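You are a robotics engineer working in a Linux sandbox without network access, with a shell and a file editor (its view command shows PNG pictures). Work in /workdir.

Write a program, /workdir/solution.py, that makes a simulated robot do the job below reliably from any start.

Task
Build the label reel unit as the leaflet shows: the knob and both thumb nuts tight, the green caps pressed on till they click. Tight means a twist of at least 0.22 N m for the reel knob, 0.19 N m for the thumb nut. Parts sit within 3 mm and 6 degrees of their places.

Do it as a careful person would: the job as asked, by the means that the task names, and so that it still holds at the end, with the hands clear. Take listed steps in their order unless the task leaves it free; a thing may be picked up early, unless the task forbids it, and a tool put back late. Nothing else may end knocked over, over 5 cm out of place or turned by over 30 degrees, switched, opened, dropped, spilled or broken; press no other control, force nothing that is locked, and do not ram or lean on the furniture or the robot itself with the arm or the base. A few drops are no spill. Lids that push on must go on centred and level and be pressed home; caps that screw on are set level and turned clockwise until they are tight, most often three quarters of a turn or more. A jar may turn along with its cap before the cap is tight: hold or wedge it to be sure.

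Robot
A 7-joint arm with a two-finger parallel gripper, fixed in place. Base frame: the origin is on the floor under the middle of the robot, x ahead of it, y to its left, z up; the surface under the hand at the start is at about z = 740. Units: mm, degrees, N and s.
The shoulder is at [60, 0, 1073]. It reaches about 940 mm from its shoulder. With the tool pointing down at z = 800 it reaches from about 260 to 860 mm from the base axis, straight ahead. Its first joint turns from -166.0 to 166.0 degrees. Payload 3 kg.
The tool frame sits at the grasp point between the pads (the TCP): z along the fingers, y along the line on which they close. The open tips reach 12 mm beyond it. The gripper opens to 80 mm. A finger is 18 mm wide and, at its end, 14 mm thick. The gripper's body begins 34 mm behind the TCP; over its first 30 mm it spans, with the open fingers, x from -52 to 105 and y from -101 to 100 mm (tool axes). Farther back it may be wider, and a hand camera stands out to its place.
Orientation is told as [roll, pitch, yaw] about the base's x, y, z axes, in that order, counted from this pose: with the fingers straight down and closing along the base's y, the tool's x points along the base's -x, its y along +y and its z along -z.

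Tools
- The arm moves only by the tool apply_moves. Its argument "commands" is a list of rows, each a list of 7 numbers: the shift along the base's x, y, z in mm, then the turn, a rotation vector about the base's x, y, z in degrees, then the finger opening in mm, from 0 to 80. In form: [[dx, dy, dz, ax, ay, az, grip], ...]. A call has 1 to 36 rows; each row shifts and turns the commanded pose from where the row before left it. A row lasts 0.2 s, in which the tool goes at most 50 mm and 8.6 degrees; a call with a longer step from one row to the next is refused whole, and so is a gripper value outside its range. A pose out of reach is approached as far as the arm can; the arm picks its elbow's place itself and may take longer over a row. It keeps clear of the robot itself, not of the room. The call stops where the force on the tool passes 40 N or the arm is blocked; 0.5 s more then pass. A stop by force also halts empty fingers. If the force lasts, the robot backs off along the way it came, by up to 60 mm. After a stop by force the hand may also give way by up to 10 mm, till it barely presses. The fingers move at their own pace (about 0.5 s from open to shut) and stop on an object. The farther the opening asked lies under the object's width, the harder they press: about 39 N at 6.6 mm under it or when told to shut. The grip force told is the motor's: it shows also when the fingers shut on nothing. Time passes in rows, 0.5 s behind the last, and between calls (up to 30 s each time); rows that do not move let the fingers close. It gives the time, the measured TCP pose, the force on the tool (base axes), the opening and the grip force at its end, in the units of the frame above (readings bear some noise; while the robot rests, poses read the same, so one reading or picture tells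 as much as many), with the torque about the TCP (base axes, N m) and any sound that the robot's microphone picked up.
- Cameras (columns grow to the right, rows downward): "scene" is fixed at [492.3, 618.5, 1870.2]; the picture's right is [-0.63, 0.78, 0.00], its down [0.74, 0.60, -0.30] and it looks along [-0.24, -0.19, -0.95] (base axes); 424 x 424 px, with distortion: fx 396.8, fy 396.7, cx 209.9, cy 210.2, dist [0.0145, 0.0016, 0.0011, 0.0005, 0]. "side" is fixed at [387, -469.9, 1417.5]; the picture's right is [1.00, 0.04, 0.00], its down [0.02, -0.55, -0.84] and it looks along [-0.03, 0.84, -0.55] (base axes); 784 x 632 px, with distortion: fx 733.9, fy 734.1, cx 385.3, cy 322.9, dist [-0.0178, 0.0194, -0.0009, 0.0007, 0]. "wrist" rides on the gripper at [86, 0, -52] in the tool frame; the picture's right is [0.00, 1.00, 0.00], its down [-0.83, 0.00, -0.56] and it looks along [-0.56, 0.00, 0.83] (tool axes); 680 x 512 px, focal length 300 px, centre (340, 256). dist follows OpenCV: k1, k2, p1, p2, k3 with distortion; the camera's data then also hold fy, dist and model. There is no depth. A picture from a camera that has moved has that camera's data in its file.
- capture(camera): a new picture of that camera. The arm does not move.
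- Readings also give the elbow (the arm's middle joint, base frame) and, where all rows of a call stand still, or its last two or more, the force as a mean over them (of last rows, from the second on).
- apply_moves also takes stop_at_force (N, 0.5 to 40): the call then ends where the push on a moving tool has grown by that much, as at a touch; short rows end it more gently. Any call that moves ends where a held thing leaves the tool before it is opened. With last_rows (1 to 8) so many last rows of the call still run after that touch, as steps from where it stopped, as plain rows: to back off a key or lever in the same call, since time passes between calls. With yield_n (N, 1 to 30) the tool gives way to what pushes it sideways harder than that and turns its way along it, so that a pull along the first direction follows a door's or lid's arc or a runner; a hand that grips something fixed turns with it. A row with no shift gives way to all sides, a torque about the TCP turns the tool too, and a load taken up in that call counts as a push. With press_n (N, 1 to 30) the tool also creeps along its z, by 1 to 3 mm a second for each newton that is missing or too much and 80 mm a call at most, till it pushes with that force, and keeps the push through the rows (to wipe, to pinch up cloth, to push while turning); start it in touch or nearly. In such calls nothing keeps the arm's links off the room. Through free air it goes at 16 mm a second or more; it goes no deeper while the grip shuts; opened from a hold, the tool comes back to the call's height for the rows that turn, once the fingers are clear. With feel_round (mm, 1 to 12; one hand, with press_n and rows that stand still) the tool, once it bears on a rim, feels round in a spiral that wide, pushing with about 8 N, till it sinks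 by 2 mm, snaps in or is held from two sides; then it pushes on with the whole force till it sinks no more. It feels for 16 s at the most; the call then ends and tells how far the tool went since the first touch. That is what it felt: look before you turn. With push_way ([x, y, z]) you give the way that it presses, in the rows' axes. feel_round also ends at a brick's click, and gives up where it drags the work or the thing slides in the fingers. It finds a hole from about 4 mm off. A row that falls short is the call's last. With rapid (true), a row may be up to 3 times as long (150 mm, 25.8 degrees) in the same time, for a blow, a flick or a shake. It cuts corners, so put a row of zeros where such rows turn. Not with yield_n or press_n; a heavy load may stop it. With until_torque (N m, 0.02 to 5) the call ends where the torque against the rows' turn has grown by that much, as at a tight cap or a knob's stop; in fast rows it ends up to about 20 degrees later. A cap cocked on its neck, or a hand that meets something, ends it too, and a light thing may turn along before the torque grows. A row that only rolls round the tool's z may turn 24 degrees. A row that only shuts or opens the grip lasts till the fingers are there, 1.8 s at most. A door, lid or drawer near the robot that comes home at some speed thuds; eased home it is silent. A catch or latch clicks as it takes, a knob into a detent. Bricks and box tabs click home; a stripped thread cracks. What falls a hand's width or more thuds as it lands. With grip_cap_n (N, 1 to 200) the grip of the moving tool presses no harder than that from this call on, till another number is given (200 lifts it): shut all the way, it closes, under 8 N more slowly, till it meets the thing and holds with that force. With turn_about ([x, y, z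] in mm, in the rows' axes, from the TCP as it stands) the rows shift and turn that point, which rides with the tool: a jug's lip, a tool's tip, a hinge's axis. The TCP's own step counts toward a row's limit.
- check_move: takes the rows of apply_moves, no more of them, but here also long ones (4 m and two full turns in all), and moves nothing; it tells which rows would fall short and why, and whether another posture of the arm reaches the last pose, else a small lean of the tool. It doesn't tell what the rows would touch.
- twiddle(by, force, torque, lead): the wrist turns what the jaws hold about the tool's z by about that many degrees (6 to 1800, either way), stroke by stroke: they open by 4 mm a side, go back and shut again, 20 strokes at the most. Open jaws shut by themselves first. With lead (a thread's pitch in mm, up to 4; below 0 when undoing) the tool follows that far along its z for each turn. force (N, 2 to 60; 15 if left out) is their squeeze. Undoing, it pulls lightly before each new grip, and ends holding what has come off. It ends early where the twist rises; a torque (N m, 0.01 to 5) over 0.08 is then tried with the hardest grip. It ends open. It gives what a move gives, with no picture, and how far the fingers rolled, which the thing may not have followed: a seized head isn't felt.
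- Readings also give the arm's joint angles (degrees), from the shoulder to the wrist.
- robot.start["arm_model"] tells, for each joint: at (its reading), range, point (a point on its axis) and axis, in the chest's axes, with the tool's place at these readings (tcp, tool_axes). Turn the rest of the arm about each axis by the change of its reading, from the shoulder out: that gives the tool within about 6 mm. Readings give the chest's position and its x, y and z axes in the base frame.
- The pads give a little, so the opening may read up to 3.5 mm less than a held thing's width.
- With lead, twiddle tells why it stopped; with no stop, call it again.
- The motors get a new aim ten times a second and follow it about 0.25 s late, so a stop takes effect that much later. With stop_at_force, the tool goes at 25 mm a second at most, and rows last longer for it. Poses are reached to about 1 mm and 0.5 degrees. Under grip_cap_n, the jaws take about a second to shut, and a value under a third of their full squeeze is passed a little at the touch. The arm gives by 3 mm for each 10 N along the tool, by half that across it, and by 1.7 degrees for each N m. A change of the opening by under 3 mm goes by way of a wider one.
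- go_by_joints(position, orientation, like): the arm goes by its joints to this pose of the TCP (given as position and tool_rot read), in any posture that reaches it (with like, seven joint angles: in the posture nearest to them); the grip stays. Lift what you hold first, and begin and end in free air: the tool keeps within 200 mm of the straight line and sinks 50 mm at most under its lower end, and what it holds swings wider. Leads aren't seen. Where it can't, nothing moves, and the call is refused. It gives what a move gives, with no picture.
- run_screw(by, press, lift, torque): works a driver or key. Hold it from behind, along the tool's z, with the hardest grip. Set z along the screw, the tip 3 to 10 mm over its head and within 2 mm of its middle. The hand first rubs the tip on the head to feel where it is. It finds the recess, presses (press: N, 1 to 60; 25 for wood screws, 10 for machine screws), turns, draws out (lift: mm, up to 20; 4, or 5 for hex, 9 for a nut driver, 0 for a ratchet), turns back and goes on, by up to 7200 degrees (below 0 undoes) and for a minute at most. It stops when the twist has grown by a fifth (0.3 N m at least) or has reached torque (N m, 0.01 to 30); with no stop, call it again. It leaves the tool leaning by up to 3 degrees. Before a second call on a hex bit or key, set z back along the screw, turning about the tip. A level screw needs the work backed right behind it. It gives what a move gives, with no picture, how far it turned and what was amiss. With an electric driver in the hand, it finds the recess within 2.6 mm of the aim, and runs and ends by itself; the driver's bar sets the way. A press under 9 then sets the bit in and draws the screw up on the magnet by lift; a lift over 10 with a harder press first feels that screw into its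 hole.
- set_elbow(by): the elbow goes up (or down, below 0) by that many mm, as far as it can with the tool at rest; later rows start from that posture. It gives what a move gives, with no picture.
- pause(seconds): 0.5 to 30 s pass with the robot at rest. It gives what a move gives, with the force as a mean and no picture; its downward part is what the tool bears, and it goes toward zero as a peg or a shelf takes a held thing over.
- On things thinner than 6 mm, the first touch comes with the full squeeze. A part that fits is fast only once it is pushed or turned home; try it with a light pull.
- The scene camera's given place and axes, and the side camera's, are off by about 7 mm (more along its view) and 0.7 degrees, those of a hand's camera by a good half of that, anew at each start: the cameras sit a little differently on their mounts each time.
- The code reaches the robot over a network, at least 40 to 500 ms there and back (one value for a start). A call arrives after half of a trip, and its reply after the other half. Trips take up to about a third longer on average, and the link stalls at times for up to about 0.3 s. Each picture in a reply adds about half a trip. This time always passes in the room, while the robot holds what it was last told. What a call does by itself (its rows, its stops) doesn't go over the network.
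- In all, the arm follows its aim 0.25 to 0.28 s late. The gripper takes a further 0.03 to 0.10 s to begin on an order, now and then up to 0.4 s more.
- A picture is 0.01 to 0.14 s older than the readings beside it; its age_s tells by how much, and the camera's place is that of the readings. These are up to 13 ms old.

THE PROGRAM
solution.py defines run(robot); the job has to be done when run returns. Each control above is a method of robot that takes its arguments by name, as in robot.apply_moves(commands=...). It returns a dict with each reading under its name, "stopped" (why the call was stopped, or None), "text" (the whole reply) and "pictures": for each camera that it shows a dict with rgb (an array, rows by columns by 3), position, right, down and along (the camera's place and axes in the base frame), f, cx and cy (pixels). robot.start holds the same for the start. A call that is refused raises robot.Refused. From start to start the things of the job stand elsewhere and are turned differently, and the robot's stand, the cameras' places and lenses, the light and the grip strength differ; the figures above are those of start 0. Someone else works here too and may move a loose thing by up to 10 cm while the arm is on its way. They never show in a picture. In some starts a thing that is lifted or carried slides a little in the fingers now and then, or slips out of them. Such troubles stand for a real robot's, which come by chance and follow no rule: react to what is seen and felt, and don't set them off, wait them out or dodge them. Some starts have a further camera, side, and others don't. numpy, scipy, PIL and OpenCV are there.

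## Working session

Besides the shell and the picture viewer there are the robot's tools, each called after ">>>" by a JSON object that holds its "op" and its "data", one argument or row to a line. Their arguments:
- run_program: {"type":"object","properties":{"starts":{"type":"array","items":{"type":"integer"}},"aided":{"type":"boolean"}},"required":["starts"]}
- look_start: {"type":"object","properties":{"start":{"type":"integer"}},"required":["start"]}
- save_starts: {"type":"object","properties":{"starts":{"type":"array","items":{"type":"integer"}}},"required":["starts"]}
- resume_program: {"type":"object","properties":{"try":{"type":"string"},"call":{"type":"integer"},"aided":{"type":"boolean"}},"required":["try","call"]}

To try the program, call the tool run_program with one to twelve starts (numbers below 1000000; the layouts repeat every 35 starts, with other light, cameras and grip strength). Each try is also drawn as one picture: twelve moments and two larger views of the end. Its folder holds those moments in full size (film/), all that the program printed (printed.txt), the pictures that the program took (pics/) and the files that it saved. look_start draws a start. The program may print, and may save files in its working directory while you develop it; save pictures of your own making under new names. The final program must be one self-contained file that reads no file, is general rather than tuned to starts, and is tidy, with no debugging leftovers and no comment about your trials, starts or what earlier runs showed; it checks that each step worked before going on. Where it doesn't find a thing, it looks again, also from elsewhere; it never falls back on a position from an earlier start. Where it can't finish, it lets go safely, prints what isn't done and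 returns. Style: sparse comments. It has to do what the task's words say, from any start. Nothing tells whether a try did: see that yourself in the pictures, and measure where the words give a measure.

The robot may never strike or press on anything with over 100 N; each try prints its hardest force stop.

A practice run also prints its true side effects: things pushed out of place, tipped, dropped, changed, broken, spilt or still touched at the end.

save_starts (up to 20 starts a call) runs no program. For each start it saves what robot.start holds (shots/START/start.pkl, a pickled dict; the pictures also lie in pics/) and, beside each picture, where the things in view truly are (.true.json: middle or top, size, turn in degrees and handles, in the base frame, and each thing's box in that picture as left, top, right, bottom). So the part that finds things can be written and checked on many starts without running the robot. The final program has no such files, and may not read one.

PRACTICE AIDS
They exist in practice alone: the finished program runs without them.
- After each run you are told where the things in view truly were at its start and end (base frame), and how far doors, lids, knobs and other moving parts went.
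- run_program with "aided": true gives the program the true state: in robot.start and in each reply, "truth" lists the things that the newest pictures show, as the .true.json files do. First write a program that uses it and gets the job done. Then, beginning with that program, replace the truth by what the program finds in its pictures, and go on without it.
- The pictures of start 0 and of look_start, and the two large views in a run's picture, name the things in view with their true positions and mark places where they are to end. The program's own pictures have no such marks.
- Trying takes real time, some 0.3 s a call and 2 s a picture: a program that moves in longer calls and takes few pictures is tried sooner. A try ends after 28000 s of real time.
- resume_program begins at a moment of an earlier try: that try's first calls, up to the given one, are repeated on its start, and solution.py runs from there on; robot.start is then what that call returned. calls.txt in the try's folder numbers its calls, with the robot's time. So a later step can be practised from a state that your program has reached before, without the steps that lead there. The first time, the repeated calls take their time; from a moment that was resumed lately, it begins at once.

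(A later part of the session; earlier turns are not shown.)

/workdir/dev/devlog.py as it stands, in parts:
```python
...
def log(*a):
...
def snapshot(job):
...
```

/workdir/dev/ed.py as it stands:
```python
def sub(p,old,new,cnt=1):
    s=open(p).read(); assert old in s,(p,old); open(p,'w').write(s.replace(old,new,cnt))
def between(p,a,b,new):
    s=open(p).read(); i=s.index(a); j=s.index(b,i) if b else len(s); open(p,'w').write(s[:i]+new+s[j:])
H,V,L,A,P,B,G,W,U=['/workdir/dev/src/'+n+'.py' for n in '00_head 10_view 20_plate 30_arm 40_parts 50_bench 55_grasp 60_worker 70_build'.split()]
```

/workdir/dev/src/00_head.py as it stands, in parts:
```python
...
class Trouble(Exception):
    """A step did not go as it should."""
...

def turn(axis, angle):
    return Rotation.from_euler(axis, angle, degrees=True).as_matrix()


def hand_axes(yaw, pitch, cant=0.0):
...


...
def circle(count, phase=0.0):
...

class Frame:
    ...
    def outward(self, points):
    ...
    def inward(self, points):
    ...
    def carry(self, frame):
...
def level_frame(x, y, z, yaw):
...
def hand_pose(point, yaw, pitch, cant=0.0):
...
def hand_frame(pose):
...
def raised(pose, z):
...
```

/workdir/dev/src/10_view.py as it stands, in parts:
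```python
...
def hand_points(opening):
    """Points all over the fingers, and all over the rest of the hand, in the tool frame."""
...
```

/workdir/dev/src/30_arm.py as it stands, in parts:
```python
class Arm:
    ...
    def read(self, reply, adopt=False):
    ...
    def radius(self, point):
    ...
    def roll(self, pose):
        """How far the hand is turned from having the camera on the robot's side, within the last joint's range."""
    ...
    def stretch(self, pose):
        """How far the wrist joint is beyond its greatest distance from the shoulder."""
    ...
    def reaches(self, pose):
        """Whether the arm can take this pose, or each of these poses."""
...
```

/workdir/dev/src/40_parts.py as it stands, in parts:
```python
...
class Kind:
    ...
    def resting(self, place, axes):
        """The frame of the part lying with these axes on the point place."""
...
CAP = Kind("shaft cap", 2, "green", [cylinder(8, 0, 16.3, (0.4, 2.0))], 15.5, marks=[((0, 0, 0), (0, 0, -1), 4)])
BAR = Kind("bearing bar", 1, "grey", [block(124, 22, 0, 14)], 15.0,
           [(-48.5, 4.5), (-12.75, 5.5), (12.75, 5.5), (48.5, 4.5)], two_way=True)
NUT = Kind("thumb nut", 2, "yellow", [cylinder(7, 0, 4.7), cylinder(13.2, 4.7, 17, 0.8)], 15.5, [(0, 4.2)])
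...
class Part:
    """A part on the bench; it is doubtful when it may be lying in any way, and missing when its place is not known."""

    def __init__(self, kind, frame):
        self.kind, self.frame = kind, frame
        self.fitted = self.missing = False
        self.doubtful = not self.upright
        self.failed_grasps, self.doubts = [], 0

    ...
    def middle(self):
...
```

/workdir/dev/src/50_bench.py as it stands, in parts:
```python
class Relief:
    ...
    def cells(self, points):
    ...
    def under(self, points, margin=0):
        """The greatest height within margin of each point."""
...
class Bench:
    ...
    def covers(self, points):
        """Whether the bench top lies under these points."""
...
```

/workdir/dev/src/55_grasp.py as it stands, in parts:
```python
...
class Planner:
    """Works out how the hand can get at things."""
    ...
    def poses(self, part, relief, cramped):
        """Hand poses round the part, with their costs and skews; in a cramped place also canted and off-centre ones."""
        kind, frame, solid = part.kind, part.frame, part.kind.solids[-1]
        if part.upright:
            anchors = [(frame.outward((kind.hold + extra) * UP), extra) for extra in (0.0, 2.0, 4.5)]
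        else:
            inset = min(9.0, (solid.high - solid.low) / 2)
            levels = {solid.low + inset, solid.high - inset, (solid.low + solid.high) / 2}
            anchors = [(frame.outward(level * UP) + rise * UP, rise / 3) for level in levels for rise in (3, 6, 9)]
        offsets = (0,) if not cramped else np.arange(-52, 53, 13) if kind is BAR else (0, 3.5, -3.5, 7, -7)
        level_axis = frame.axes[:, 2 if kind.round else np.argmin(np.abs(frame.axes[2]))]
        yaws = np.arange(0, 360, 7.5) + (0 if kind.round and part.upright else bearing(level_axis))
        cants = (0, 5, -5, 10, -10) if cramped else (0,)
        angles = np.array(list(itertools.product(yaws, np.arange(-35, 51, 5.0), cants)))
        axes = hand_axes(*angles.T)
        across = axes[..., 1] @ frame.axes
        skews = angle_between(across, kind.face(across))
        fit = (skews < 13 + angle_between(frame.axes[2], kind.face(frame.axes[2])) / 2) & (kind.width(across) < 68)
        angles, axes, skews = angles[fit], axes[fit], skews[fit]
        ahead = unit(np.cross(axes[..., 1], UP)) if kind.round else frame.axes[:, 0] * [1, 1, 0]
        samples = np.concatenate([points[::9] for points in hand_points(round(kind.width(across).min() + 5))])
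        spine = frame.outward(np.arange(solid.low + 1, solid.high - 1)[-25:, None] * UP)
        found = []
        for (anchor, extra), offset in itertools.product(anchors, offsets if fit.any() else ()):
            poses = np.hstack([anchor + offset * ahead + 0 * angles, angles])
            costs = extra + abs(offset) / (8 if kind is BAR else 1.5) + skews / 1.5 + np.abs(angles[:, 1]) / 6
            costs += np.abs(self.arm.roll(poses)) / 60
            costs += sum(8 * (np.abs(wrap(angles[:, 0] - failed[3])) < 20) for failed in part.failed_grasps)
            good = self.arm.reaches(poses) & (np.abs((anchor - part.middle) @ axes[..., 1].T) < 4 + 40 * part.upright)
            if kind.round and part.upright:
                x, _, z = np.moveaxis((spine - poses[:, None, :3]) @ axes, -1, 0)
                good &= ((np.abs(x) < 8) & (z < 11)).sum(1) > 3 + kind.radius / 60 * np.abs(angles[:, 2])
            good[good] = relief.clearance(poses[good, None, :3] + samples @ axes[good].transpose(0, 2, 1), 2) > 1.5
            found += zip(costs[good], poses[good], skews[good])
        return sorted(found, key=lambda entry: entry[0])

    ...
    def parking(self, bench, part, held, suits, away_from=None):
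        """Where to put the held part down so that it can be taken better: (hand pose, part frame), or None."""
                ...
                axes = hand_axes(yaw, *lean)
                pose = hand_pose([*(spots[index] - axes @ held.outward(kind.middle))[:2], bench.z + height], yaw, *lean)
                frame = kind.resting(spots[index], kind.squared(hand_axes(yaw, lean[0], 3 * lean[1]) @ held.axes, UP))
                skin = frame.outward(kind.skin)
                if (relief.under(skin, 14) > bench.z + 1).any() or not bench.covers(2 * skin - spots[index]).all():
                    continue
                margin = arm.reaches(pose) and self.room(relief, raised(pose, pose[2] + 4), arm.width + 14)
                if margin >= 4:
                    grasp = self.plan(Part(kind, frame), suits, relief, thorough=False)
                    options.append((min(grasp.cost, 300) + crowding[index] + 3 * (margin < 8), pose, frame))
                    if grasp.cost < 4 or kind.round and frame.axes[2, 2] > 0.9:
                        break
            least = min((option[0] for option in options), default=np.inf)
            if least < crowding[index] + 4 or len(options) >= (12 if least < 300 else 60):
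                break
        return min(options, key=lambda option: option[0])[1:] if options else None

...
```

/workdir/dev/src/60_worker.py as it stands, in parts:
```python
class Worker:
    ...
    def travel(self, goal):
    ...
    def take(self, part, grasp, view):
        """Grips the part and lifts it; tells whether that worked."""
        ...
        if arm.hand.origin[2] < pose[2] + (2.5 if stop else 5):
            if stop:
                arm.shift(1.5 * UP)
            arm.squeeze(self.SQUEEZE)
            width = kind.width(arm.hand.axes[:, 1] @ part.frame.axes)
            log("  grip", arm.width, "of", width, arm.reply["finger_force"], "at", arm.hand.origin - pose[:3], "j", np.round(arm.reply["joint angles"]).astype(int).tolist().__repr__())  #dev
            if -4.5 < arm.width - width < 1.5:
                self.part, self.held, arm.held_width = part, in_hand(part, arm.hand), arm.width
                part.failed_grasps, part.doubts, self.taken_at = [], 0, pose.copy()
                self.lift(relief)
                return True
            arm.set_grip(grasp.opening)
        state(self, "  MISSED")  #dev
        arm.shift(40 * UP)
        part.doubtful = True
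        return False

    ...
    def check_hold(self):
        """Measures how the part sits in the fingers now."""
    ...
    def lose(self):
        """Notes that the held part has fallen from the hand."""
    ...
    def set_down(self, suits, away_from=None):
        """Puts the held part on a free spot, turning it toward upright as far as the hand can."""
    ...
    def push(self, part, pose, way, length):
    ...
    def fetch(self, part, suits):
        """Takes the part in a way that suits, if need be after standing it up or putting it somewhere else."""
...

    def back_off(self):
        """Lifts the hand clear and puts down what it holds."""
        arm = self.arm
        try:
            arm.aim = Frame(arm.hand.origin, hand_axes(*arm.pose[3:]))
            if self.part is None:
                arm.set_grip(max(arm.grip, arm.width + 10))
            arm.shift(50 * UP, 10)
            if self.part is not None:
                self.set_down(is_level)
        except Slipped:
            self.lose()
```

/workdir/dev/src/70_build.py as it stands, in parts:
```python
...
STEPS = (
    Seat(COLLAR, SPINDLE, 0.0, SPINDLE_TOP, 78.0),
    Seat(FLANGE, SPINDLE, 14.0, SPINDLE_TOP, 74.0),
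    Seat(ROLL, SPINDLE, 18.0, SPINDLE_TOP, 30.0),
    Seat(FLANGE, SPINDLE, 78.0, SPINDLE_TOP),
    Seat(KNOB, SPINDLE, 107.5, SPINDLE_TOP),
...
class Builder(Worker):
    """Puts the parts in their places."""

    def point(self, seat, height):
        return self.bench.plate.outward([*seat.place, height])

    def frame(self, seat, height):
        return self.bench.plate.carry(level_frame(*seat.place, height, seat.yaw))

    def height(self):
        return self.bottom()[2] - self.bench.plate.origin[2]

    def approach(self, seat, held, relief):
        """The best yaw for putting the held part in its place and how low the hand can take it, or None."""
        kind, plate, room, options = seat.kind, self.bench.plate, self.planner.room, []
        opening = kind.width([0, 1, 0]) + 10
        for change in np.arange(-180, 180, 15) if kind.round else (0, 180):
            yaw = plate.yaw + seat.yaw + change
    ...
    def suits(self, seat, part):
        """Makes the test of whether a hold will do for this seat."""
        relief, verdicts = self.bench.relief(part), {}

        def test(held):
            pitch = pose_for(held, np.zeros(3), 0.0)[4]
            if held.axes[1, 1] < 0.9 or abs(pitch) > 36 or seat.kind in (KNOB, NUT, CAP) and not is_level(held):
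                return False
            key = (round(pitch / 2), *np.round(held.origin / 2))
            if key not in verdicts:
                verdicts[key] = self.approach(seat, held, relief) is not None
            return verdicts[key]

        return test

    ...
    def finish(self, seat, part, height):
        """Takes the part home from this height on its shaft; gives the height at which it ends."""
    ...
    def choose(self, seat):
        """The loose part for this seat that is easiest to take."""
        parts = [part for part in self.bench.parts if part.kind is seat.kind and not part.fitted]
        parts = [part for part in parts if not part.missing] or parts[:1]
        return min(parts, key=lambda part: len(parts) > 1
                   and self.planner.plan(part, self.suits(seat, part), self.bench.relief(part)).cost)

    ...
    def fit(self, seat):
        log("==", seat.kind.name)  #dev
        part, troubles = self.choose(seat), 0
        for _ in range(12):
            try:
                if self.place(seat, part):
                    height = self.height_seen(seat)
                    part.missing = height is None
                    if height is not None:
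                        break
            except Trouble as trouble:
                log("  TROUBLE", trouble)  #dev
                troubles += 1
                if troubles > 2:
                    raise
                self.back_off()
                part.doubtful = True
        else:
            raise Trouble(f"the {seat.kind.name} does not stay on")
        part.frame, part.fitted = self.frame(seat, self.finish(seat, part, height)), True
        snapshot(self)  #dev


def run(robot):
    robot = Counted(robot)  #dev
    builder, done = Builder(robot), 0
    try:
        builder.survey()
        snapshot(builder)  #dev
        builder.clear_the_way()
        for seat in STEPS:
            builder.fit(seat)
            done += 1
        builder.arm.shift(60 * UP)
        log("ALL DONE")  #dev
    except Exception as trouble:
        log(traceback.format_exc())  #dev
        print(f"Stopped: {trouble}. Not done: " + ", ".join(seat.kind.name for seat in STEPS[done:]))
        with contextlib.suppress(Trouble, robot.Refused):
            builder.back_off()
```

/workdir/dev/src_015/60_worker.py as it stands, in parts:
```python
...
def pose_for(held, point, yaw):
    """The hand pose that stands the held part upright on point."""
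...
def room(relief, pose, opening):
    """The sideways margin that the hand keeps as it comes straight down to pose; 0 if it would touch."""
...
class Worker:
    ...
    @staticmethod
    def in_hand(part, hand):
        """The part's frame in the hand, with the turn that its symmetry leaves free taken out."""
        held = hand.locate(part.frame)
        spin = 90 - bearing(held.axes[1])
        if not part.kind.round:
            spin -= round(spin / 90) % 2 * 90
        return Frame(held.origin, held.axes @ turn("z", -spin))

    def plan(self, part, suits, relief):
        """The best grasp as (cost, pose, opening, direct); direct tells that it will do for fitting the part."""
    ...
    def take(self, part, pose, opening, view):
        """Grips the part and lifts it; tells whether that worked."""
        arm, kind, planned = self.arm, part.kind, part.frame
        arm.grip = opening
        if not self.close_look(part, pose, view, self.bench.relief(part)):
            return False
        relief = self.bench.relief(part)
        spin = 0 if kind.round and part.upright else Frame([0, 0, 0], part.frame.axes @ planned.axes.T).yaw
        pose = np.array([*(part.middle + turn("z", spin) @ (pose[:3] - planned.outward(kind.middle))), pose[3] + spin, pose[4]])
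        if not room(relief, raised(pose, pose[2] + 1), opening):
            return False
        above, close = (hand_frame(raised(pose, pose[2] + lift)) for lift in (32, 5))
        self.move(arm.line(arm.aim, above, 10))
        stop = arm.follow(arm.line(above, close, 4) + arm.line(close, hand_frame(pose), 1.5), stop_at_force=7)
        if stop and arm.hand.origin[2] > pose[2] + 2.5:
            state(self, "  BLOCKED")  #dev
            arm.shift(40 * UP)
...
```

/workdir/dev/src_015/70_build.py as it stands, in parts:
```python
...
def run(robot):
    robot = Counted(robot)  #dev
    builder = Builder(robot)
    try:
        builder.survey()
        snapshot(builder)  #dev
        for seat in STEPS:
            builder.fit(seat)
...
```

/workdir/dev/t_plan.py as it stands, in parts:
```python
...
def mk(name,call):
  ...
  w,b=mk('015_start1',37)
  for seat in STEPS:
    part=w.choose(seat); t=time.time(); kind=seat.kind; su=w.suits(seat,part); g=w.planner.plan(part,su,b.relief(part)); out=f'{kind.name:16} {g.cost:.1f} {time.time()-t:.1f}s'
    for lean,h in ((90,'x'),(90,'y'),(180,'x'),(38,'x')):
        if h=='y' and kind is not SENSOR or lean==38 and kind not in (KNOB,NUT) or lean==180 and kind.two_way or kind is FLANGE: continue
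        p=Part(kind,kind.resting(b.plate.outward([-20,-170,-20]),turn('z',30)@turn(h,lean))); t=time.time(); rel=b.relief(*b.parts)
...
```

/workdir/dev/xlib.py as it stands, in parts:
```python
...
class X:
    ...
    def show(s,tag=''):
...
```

```bash
cd /workdir/runs; tail -32 031_start130/log.txt | cut -c1-160; echo; echo ======; grep -n "== thumb nut" 031_start136/log.txt; tail -42 031_start136/log.txt | cut -c1-160
```

```text
349|948|91   down [29.9 45.2 67.6] want 67.50 False
350|950|91     [  snap  ]
350|950|91   home True 66.60
354|956|92   seat 67.50 seen 66.25 share 0.80 colour 1.00
354|956|92 == shaft cap
357|961|92   plan 17.64 [254.5 182.6 -4.5] pitch -15.00 roll 39.41 32.01
360|967|93   gone? shaft cap [835.2 291.0 748.5] 0.00 1.00
360|967|93   find shaft cap 0.97 0.97 [928.3 308.6 748.5] 
363|972|106   TROUBLE the hand cannot get at the shaft cap
374|1011|108   identify [(1.02, 0), (1.0, 0), (0.99, 0), (0.88, 180), (0.87, 180)]
374|1011|108   examined 1.02 [928.5 308.6 748.1] axis [-0.0 -0.0 10.0] TRUE err [0.5 -0.4 0.1] tilt 0 vs 0
374|1011|122   TROUBLE the hand cannot get at the shaft cap
385|1054|126   identify [(1.02, 0), (1.01, 0), (0.88, 180)]
385|1054|126   examined 1.02 [928.6 309.0 747.9] axis [-0.0 -0.0 10.0] TRUE err [0.6 -0.0 -0.1] tilt 0 vs 0
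385|1054|138   TROUBLE the hand cannot get at the shaft cap
385|1054|138 Traceback (most recent call last):
  File "solution.py", line 1941, in run
    builder.fit(seat)
    ~~~~~~~~~~~^^^^^^
  File "solution.py", line 1915, in fit
    if self.place(seat, part):
       ~~~~~~~~~~^^^^^^^^^^^^
  File "solution.py", line 1898, in place
    self.fetch(part, self.suits(seat, part))
    ~~~~~~~~~~^^^^^^^^^^^^^^^^^^^^^^^^^^^^^^
  File "solution.py", line 1625, in fetch
    self.make_room(part, suits)
    ~~~~~~~~~~~~~~^^^^^^^^^^^^^
  File "solution.py", line 1616, in make_room
    raise Trouble(f"the hand cannot get at the {part.kind.name}")
<run_path>.Trouble: the hand cannot get at the shaft cap


======
172:413|956|97 == thumb nut
392|920|95   plan 0.33 [-46.7 -169.3 -5.0] pitch 0.00 roll -19.52 38.00
395|924|96   near 0.80 1.00 [3.7 1.9 0.0] 0.00
399|931|96   grip 21.60 of 22.00 23.80 at [0.2 0.5 -1.3] j [34, 23, 7, 151, -23, 7, 36]
403|938|96   hold 0.60 [3.5 -0.0 0.2] 0.09 0.80 SLID
406|941|97   hold 0.76 [-0.0 0.0 0.0] 0.01 0.75 
407|945|97   centred [-0.5 0.0 1.1]
408|948|97   centred [0.5 0.0 -0.8]
409|952|97   down [63.7 -34.7 67.7] want 68.00 True
413|956|97   seat 68.00 seen 67.78 share 0.70 colour 0.79
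413|956|97 == thumb nut
416|964|100   plan 7.51 [150.7 92.3 -4.5] pitch 0.00 roll 150.82 42.48
419|972|101   near 0.98 1.00 [-0.2 -0.0 0.0] 0.00
423|979|101   grip 25.50 of 26.48 24.20 at [0.3 1.5 -0.6] j [0, 59, 36, 88, -43, 48, -128]
425|984|101     [ in row 12: the held thing left the tool; the commanded pose is now the measured on   ]
425|984|101   SLIPPED [104.9 62.2 121.7] from [150.5 92.1 -11.5]
433|999|102   find thumb nut 0.84 0.84 [902.8 386.7 748.6] 
442|1022|107   identify [(0.93, 90), (0.77, 44), (0.71, 40), (0.68, 171), (0.68, 140), (0.66, 150)]
442|1022|107   examined 0.93 [903.2 386.3 753.0] axis [-8.9 -4.6 -0.0] TRUE err [-0.8 0.3 0.0] tilt 90 vs 90
445|1030|118   TROUBLE the hand cannot get at the thumb nut
456|1064|122   identify [(0.94, 90), (0.93, 90), (0.75, 0), (0.72, 147), (0.72, 42), (0.69, 149)]
456|1064|122   examined 0.94 [903.2 386.4 752.9] axis [-8.8 -4.8 -0.0] TRUE err [-0.8 0.4 -0.1] tilt 90 vs 90
456|1064|130   TROUBLE the hand cannot get at the thumb nut
467|1099|134   identify [(0.93, 90), (0.87, 90), (0.77, 42), (0.72, 146), (0.7, 172), (0.7, 8)]
467|1099|134   examined 0.93 [903.2 386.2 753.3] axis [-8.9 -4.7 -0.0] TRUE err [-0.8 0.2 0.3] tilt 90 vs 90
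467|1099|147   TROUBLE the hand cannot get at the thumb nut
467|1099|147 Traceback (most recent call last):
  File "solution.py", line 1941, in run
    builder.fit(seat)
    ~~~~~~~~~~~^^^^^^
  File "solution.py", line 1915, in fit
    if self.place(seat, part):
       ~~~~~~~~~~^^^^^^^^^^^^
  File "solution.py", line 1898, in place
    self.fetch(part, self.suits(seat, part))
    ~~~~~~~~~~^^^^^^^^^^^^^^^^^^^^^^^^^^^^^^
  File "solution.py", line 1625, in fetch
    self.make_room(part, suits)
    ~~~~~~~~~~~~~~^^^^^^^^^^^^^
  File "solution.py", line 1616, in make_room
    raise Trouble(f"the hand cannot get at the {part.kind.name}")
<run_path>.Trouble: the hand cannot get at the thumb nut
```

```bash
cd /workdir/dev
cp -r src src_031; cat > /tmp/e.py <<'EOF'
exec(open('/workdir/dev/ed.py').read())
sub(H,'''def turn(axis, angle):''','''class OutOfReach(Trouble):
    """The hand can neither grip the part nor push it."""

    def __init__(self, part):
        super().__init__(f"the hand cannot get at the {part.kind.name}")
        self.part = part


def turn(axis, angle):''')
sub(P,'''    def __init__(self, kind, frame):
        self.kind, self.frame = kind, frame
''','''    def __init__(self, kind, frame, grip_offset=0):
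        self.kind, self.frame, self.grip_offset = kind, frame, grip_offset
''')
sub(G,'''        offsets = (0,) if not cramped else np.arange(-52, 53, 13) if kind is BAR else (0, 3.5, -3.5, 7, -7)
''','''        offsets = {part.grip_offset, -part.grip_offset}
        if cramped:
            offsets = np.arange(-52, 53, 13) if kind is BAR else (0, 3.5, -3.5, 7, -7)
''')
sub(G,'''            costs = extra + abs(offset) / (8 if kind is BAR else 1.5) + skews / 1.5 + np.abs(angles[:, 1]) / 6
            costs += np.abs(self.arm.roll(poses)) / 60
''','''            costs = extra + skews / 1.5 + np.abs(angles[:, 1]) / 6 + np.abs(self.arm.roll(poses)) / 60
            costs += abs(abs(offset) - part.grip_offset) / (8 if kind is BAR else 1.5)
''')
sub(G,"grasp = self.plan(Part(kind, frame), suits, relief, thorough=False)","grasp = self.plan(Part(kind, frame, part.grip_offset), suits, relief, thorough=False)")
open(G,'a').write('''
    def sweep(self, bench, part, relief, held):
        """How to push a far part nearer with the side of the held bar: (starting pose, way, length), or None."""
        arm, pitch = self.arm, pose_for(held, np.zeros(3), 0.0)[4]
        skin, floor = part.frame.outward(part.kind.skin), bench.floor(part.middle[None])[0]
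        tip = max(held.outward([(-46, 0, 0), (46, 0, 0)]), key=np.linalg.norm)
        nearest, best = arm.radius(part.middle) - 25, None
        for yaw, side in itertools.product(np.arange(0, 360, 5.0), (-1, 1)):
            axes = hand_axes(yaw, pitch)
            way = side * axes[:, 1]
            back = ((part.middle - skin) @ way).max() + 19
            pose = hand_pose([*(part.middle - back * way)[:2], floor + 3] - axes @ tip, yaw, pitch)
            swept = np.concatenate([skin, hand_frame(pose).carry(held).outward(BAR.skin)])
            for length in range(0, 121, 15) if arm.stretch(raised(pose, pose[2] + 30)) < 0 else ():
                step, moved = length * way, pose + [*(length * way), 0, 0, 0]
                free = (relief.under(swept + step, 4) < floor + 1).all() and bench.covers(part.middle + step + 30 * way)
                if not (free and arm.reaches(moved) and self.room(relief, moved, 22) >= 4):
                    break
                if arm.radius(part.middle + step) < nearest:
                    nearest, best = arm.radius(part.middle + step), (pose, way, length)
        return best
''')
sub(W,'''raise Trouble(f"the hand cannot get at the {part.kind.name}")''','raise OutOfReach(part)')
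sub(W,"part.failed_grasps, part.doubts, self.taken_at = [], 0, pose.copy()","part.failed_grasps, part.doubts, part.fitted, self.taken_at = [], 0, False, pose.copy()")
sub(W,'''    def back_off(self):''','''    def rake(self, part, bar):
        """Draws a part from beyond the arm's reach, with the bar for a stick."""
        relief = self.bench.relief(part, bar)
        sweep = by_hold(lambda held: held.axes[1, 1] > 0.9 and held.origin[2] > 35
                        and self.planner.sweep(self.bench, part, relief, held))
        ends = (hand_frame(hand_pose([52 * np.sign(pitch), 0, 17], 0, pitch)) for pitch in (-30, 40))
        if not any(sweep(in_hand(Part(BAR, level_frame(0, 0, 0, 0)), hand)) for hand in ends):
            raise OutOfReach(part)
        try:
            if bar.fitted:
                self.fetch(bar, any_hold)
            bar.grip_offset = 52
            if self.part is bar:
                self.set_down(sweep)
            self.fetch(bar, sweep)
            self.travel(sweep(self.held)[0] + [0, 0, 30, 0, 0, 0])
            self.check_hold()
            if sweep(self.held):
                self.push(part, *sweep(self.held))
        except Slipped:
            self.lose()
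        except Trouble as trouble:
            print(f"The {part.kind.name} was not drawn nearer: {trouble}.")
        bar.grip_offset = 0
        self.back_off()

    def back_off(self):''')
sub(G,'''def in_hand(part, hand):''','''def by_hold(work_out):
    """Makes a function of the hold keep its answers for holds that are much the same."""
    answers = {}

    def answer(held):
        key = (*np.round(30 * held.axes[:, 2]), round(held.axes[1, 1]), *np.round(held.origin / 2))
        if key not in answers:
            answers[key] = work_out(held)
        return answers[key]

    return answer


def in_hand(part, hand):''')
sub(U,'''        relief, verdicts = self.bench.relief(part), {}
''','''        relief = self.bench.relief(part)
        approach = by_hold(lambda held: self.approach(seat, held, relief))
''')
sub(U,'''            key = (round(pitch / 2), *np.round(held.origin / 2))
            if key not in verdicts:
                verdicts[key] = self.approach(seat, held, relief) is not None
            return verdicts[key]
''','''            return approach(held) is not None
''')
sub(U,'''    """Puts the parts in their places."""
''','''    """Puts the parts in their places."""

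    def __init__(self, robot):
        super().__init__(robot)
        self.seated = {}

    def left(self):
        return [seat for seat in STEPS if seat not in self.seated or not self.seated[seat].fitted]
''')
sub(U,'''        """The loose part for this seat that is easiest to take."""
        parts = [part for part in self.bench.parts if part.kind is seat.kind and not part.fitted]
        parts = [part for part in parts if not part.missing] or parts[:1]
''','''        """The loose part for this seat that is easiest to take; one that may need the bar for a rake goes first."""
        parts = [part for part in self.bench.parts if part.kind is seat.kind and not part.fitted]
        parts = [part for part in parts if not part.missing] or parts[:1]
        parts = [part for part in parts if part.kind is NUT and self.arm.radius(part.middle) > 860] or parts
''')
sub(U,'''        part.frame, part.fitted = self.frame(seat, self.finish(seat, part, height)), True
        snapshot(self)  #dev
''','''        part.frame, part.fitted = self.frame(seat, self.finish(seat, part, height)), True
        self.seated[seat] = part
        snapshot(self)  #dev

    def build(self):
        bar, rakes = next(part for part in self.bench.parts if part.kind is BAR), 0
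        while self.left():
            try:
                self.fit(self.left()[0])
            except OutOfReach as trouble:
                rakes += 1
                if rakes > 4 or trouble.part is bar or any(seat.kind is NUT for seat in self.seated):
                    raise
                log("== rake")  #dev
                self.rake(trouble.part, bar)
''')
sub(U,"builder, done = Builder(robot), 0","builder = Builder(robot)")
sub(U,'''        for seat in STEPS:
            builder.fit(seat)
            done += 1
''','''        builder.build()
''')
sub(U,"for seat in STEPS[done:]","for seat in builder.left()")
EOF
python3 /tmp/e.py; cat > t_rake.py <<'EOF'
exec(open('/workdir/dev/t_plan.py').read().split("if __name__")[0])
def trial(w,b,part):
    bar=next(p for p in b.parts if p.kind is BAR); rel=b.relief(part,bar); t=time.time()
    sweep=by_hold(lambda held: held.axes[1,1]>.9 and held.origin[2]>35 and w.planner.sweep(b,part,rel,held))
    def say(s): return s and f'pitch {s[0][4]:.0f} roll {w.arm.roll(s[0]):.0f} len {s[2]} r {w.arm.radius(part.middle):.0f}->{w.arm.radius(part.middle+s[1]*s[2]):.0f}'
    print('part',b.plate.inward(part.middle))
    for p in (-30,40):
        h=in_hand(Part(BAR,level_frame(0,0,0,0)),hand_frame(hand_pose([52*np.sign(p),0,17],0,p))); print(' ideal',h.origin,say(sweep(h)),round(time.time()-t,1))
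    if bar.fitted:
        g=w.planner.plan(bar,any_hold,b.relief(bar)); held=in_hand(bar,hand_frame(g.pose)); print(' off',g)
        bar.grip_offset=52; w.arm.width=22; w.arm.aim=w.arm.hand=hand_frame(g.pose); p,bar.frame=w.planner.parking(b,bar,held,sweep); print(' park',b.plate.inward(p[:3]),round(time.time()-t,1))
    bar.grip_offset=52
    for k in range(3):
        g=w.planner.plan(bar,sweep,b.relief(bar)); held=in_hand(bar,hand_frame(g.pose)); print(' grasp',round(g.cost,1),g.pose,held.origin,say(sweep(held)),round(time.time()-t,1))
        if sweep(held): break
        w.arm.width=22; w.arm.aim=w.arm.hand=hand_frame(g.pose); p,bar.frame=w.planner.parking(b,bar,held,sweep); print(' park',b.plate.inward(p[:3]),round(time.time()-t,1))
    bar.grip_offset=0; w.arm.width=22; w.arm.aim=w.arm.hand=hand_frame(sweep(held)[0]); p,f=w.planner.parking(b,bar,held,is_level); print(' back',b.plate.inward(p[:3]),p[3:],round(time.time()-t,1))
w,b=mk('031_start130',360); part=[p for p in b.parts if p.kind is CAP and not p.fitted][0]; part.frame=level_frame(928.5,308.6,740,0); trial(w,b,part)
w,b=mk('031_start136',420); part=max((p for p in b.parts if p.kind is NUT),key=lambda p:p.middle[0]); part.frame=NUT.resting(np.array([903,386,740.]),turn('z',117)@turn('x',90)); trial(w,b,part)
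EOF
timeout 500 python3 t_rake.py
```

```text
part [307.87 261.12 -12.24]
 ideal [-36.53   0.    40.72] None 0.0
 ideal [28.91  0.   46.45] None 0.1
 grasp 8.9 [416.74 165.48 759.89 320.81 -20.     0.  ] [-42.19  -0.    36.11] pitch -20 roll 24 len 90 r 922->894 0.6
 back [  85.97 -187.02   -0.5 ] [ 96.89 -20.     0.  ] 0.7
part [285.69 297.42  -6.9 ]
 ideal [-36.53   0.    40.72] None 0.1
 ideal [28.91  0.   46.45] None 0.1
 off Grasp(cost=np.float64(1.3217110106684613), pose=array([510.86, 307.92, 843.14, -44.98,   0.  ,   0.  ]), opening=np.float64(38.000038198884184))
 park [  45. -155.   -5.] 4.1
 grasp 12.6 [360.95 236.6  755.14  -0.53   0.     0.  ] [-52.   0.  15.] False 4.3
 park [ -17.78 -190.73   -5.  ] 7.6
 grasp 12.7 [343.28 255.23 755.14  -1.58   0.     0.  ] [-52.   0.  15.] False 7.9
 park [ -66.55 -191.99   -5.  ] 11.0
 grasp 12.8 [307.9  288.81 755.14   0.36   0.     0.  ] [-52.  -0.  15.] False 11.3
 park [ -92.8  -190.71   -5.  ] 14.7Traceback (most recent call last):
  File "/workdir/dev/t_rake.py", line 19, in <module>
    w,b=mk('031_start136',420); part=max((p for p in b.parts if p.kind is NUT),key=lambda p:p.middle[0]); part.frame=NUT.resting(np.array([903,386,740.]),turn('z',117)@turn('x',90)); trial(w,b,part)
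                                                                                                                                                                                       ~~~~~^^^^^^^^^^
  File "/workdir/dev/t_rake.py", line 17, in trial
    bar.grip_offset=0; w.arm.width=22; w.arm.aim=w.arm.hand=hand_frame(sweep(held)[0]); p,f=w.planner.parking(b,bar,held,is_level); print(' back',b.plate.inward(p[:3]),p[3:],round(time.time()-t,1))
                                                                       ~~~~~~~~~~~^^^
IndexError: invalid index to scalar variable.
```

```bash
cd /workdir/dev; cat > /tmp/r.py <<'EOF'
exec(open('/workdir/dev/t_plan.py').read().split("if __name__")[0])
w,b=mk('031_start130',360); arm=w.arm; print(arm.shoulder)
for pitch in (-35,-30,-25,-20,20,30,40,50):
    held=in_hand(Part(BAR,level_frame(0,0,0,0)),hand_frame(hand_pose([52*np.sign(pitch),0,17],0,pitch))); tip=max(held.outward([(-46,0,0),(46,0,0)]),key=np.linalg.norm); row=[]
    for off in (10,15,20,25,30,40,50):
        yaw=-off+180*(pitch>0); axes=hand_axes(yaw,pitch); way=axes[:,1]*-np.sign(axes[0,1]); best=0
        for r in range(860,1010,2):
            pose=hand_pose(np.array([60+r,0,743])-27*way-axes@tip,yaw,pitch)
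            if arm.reaches(pose): best=r
        row.append(best)
    f,bd=hand_points(22); print(pitch,row,'low finger',round(hand_frame(pose).outward(f)[:,2].min()-740,1),'body',round(hand_frame(pose).outward(bd)[:,2].min()-740,1))
for name,c,pt in (('031_start130',360,(928,309)),('031_start136',420,(903,386))):
    w,b=mk(name,c); h=b.relief().heights-b.z; im=cv2.applyColorMap(np.uint8(np.clip(np.sqrt(np.maximum(h,0))*22+30*b.top,0,255)),cv2.COLORMAP_TURBO)
    cv2.circle(im,tuple(map(int,b.fixed.cells(np.array([*pt,740.])))),5,(255,255,255),-1); cv2.circle(im,tuple(map(int,b.fixed.cells(arm.shoulder))),440,(255,255,255),1)
    globals().setdefault('ims',[]).append(im[::-1,80:])
show(ims,2)
EOF
python3 /tmp/r.py
```

```text
[  60.    -0.1 1072.9]
-35 [968, 962, 954, 944, 934, 908, 878] low finger 5.0 body -3.9
-30 [962, 954, 948, 938, 928, 904, 874] low finger 5.1 body 6.0
-25 [952, 946, 938, 930, 920, 896, 870] low finger 5.3 body 16.0
-20 [942, 936, 928, 920, 910, 888, 864] low finger 5.6 body 26.0
20 [942, 936, 928, 920, 910, 888, 864] low finger 5.6 body 40.4
30 [962, 954, 948, 938, 928, 904, 874] low finger 5.1 body 29.0
40 [974, 966, 960, 950, 940, 914, 882] low finger 5.0 body 17.3
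50 [978, 972, 966, 958, 946, 920, 886] low finger 5.4 body 5.8
```

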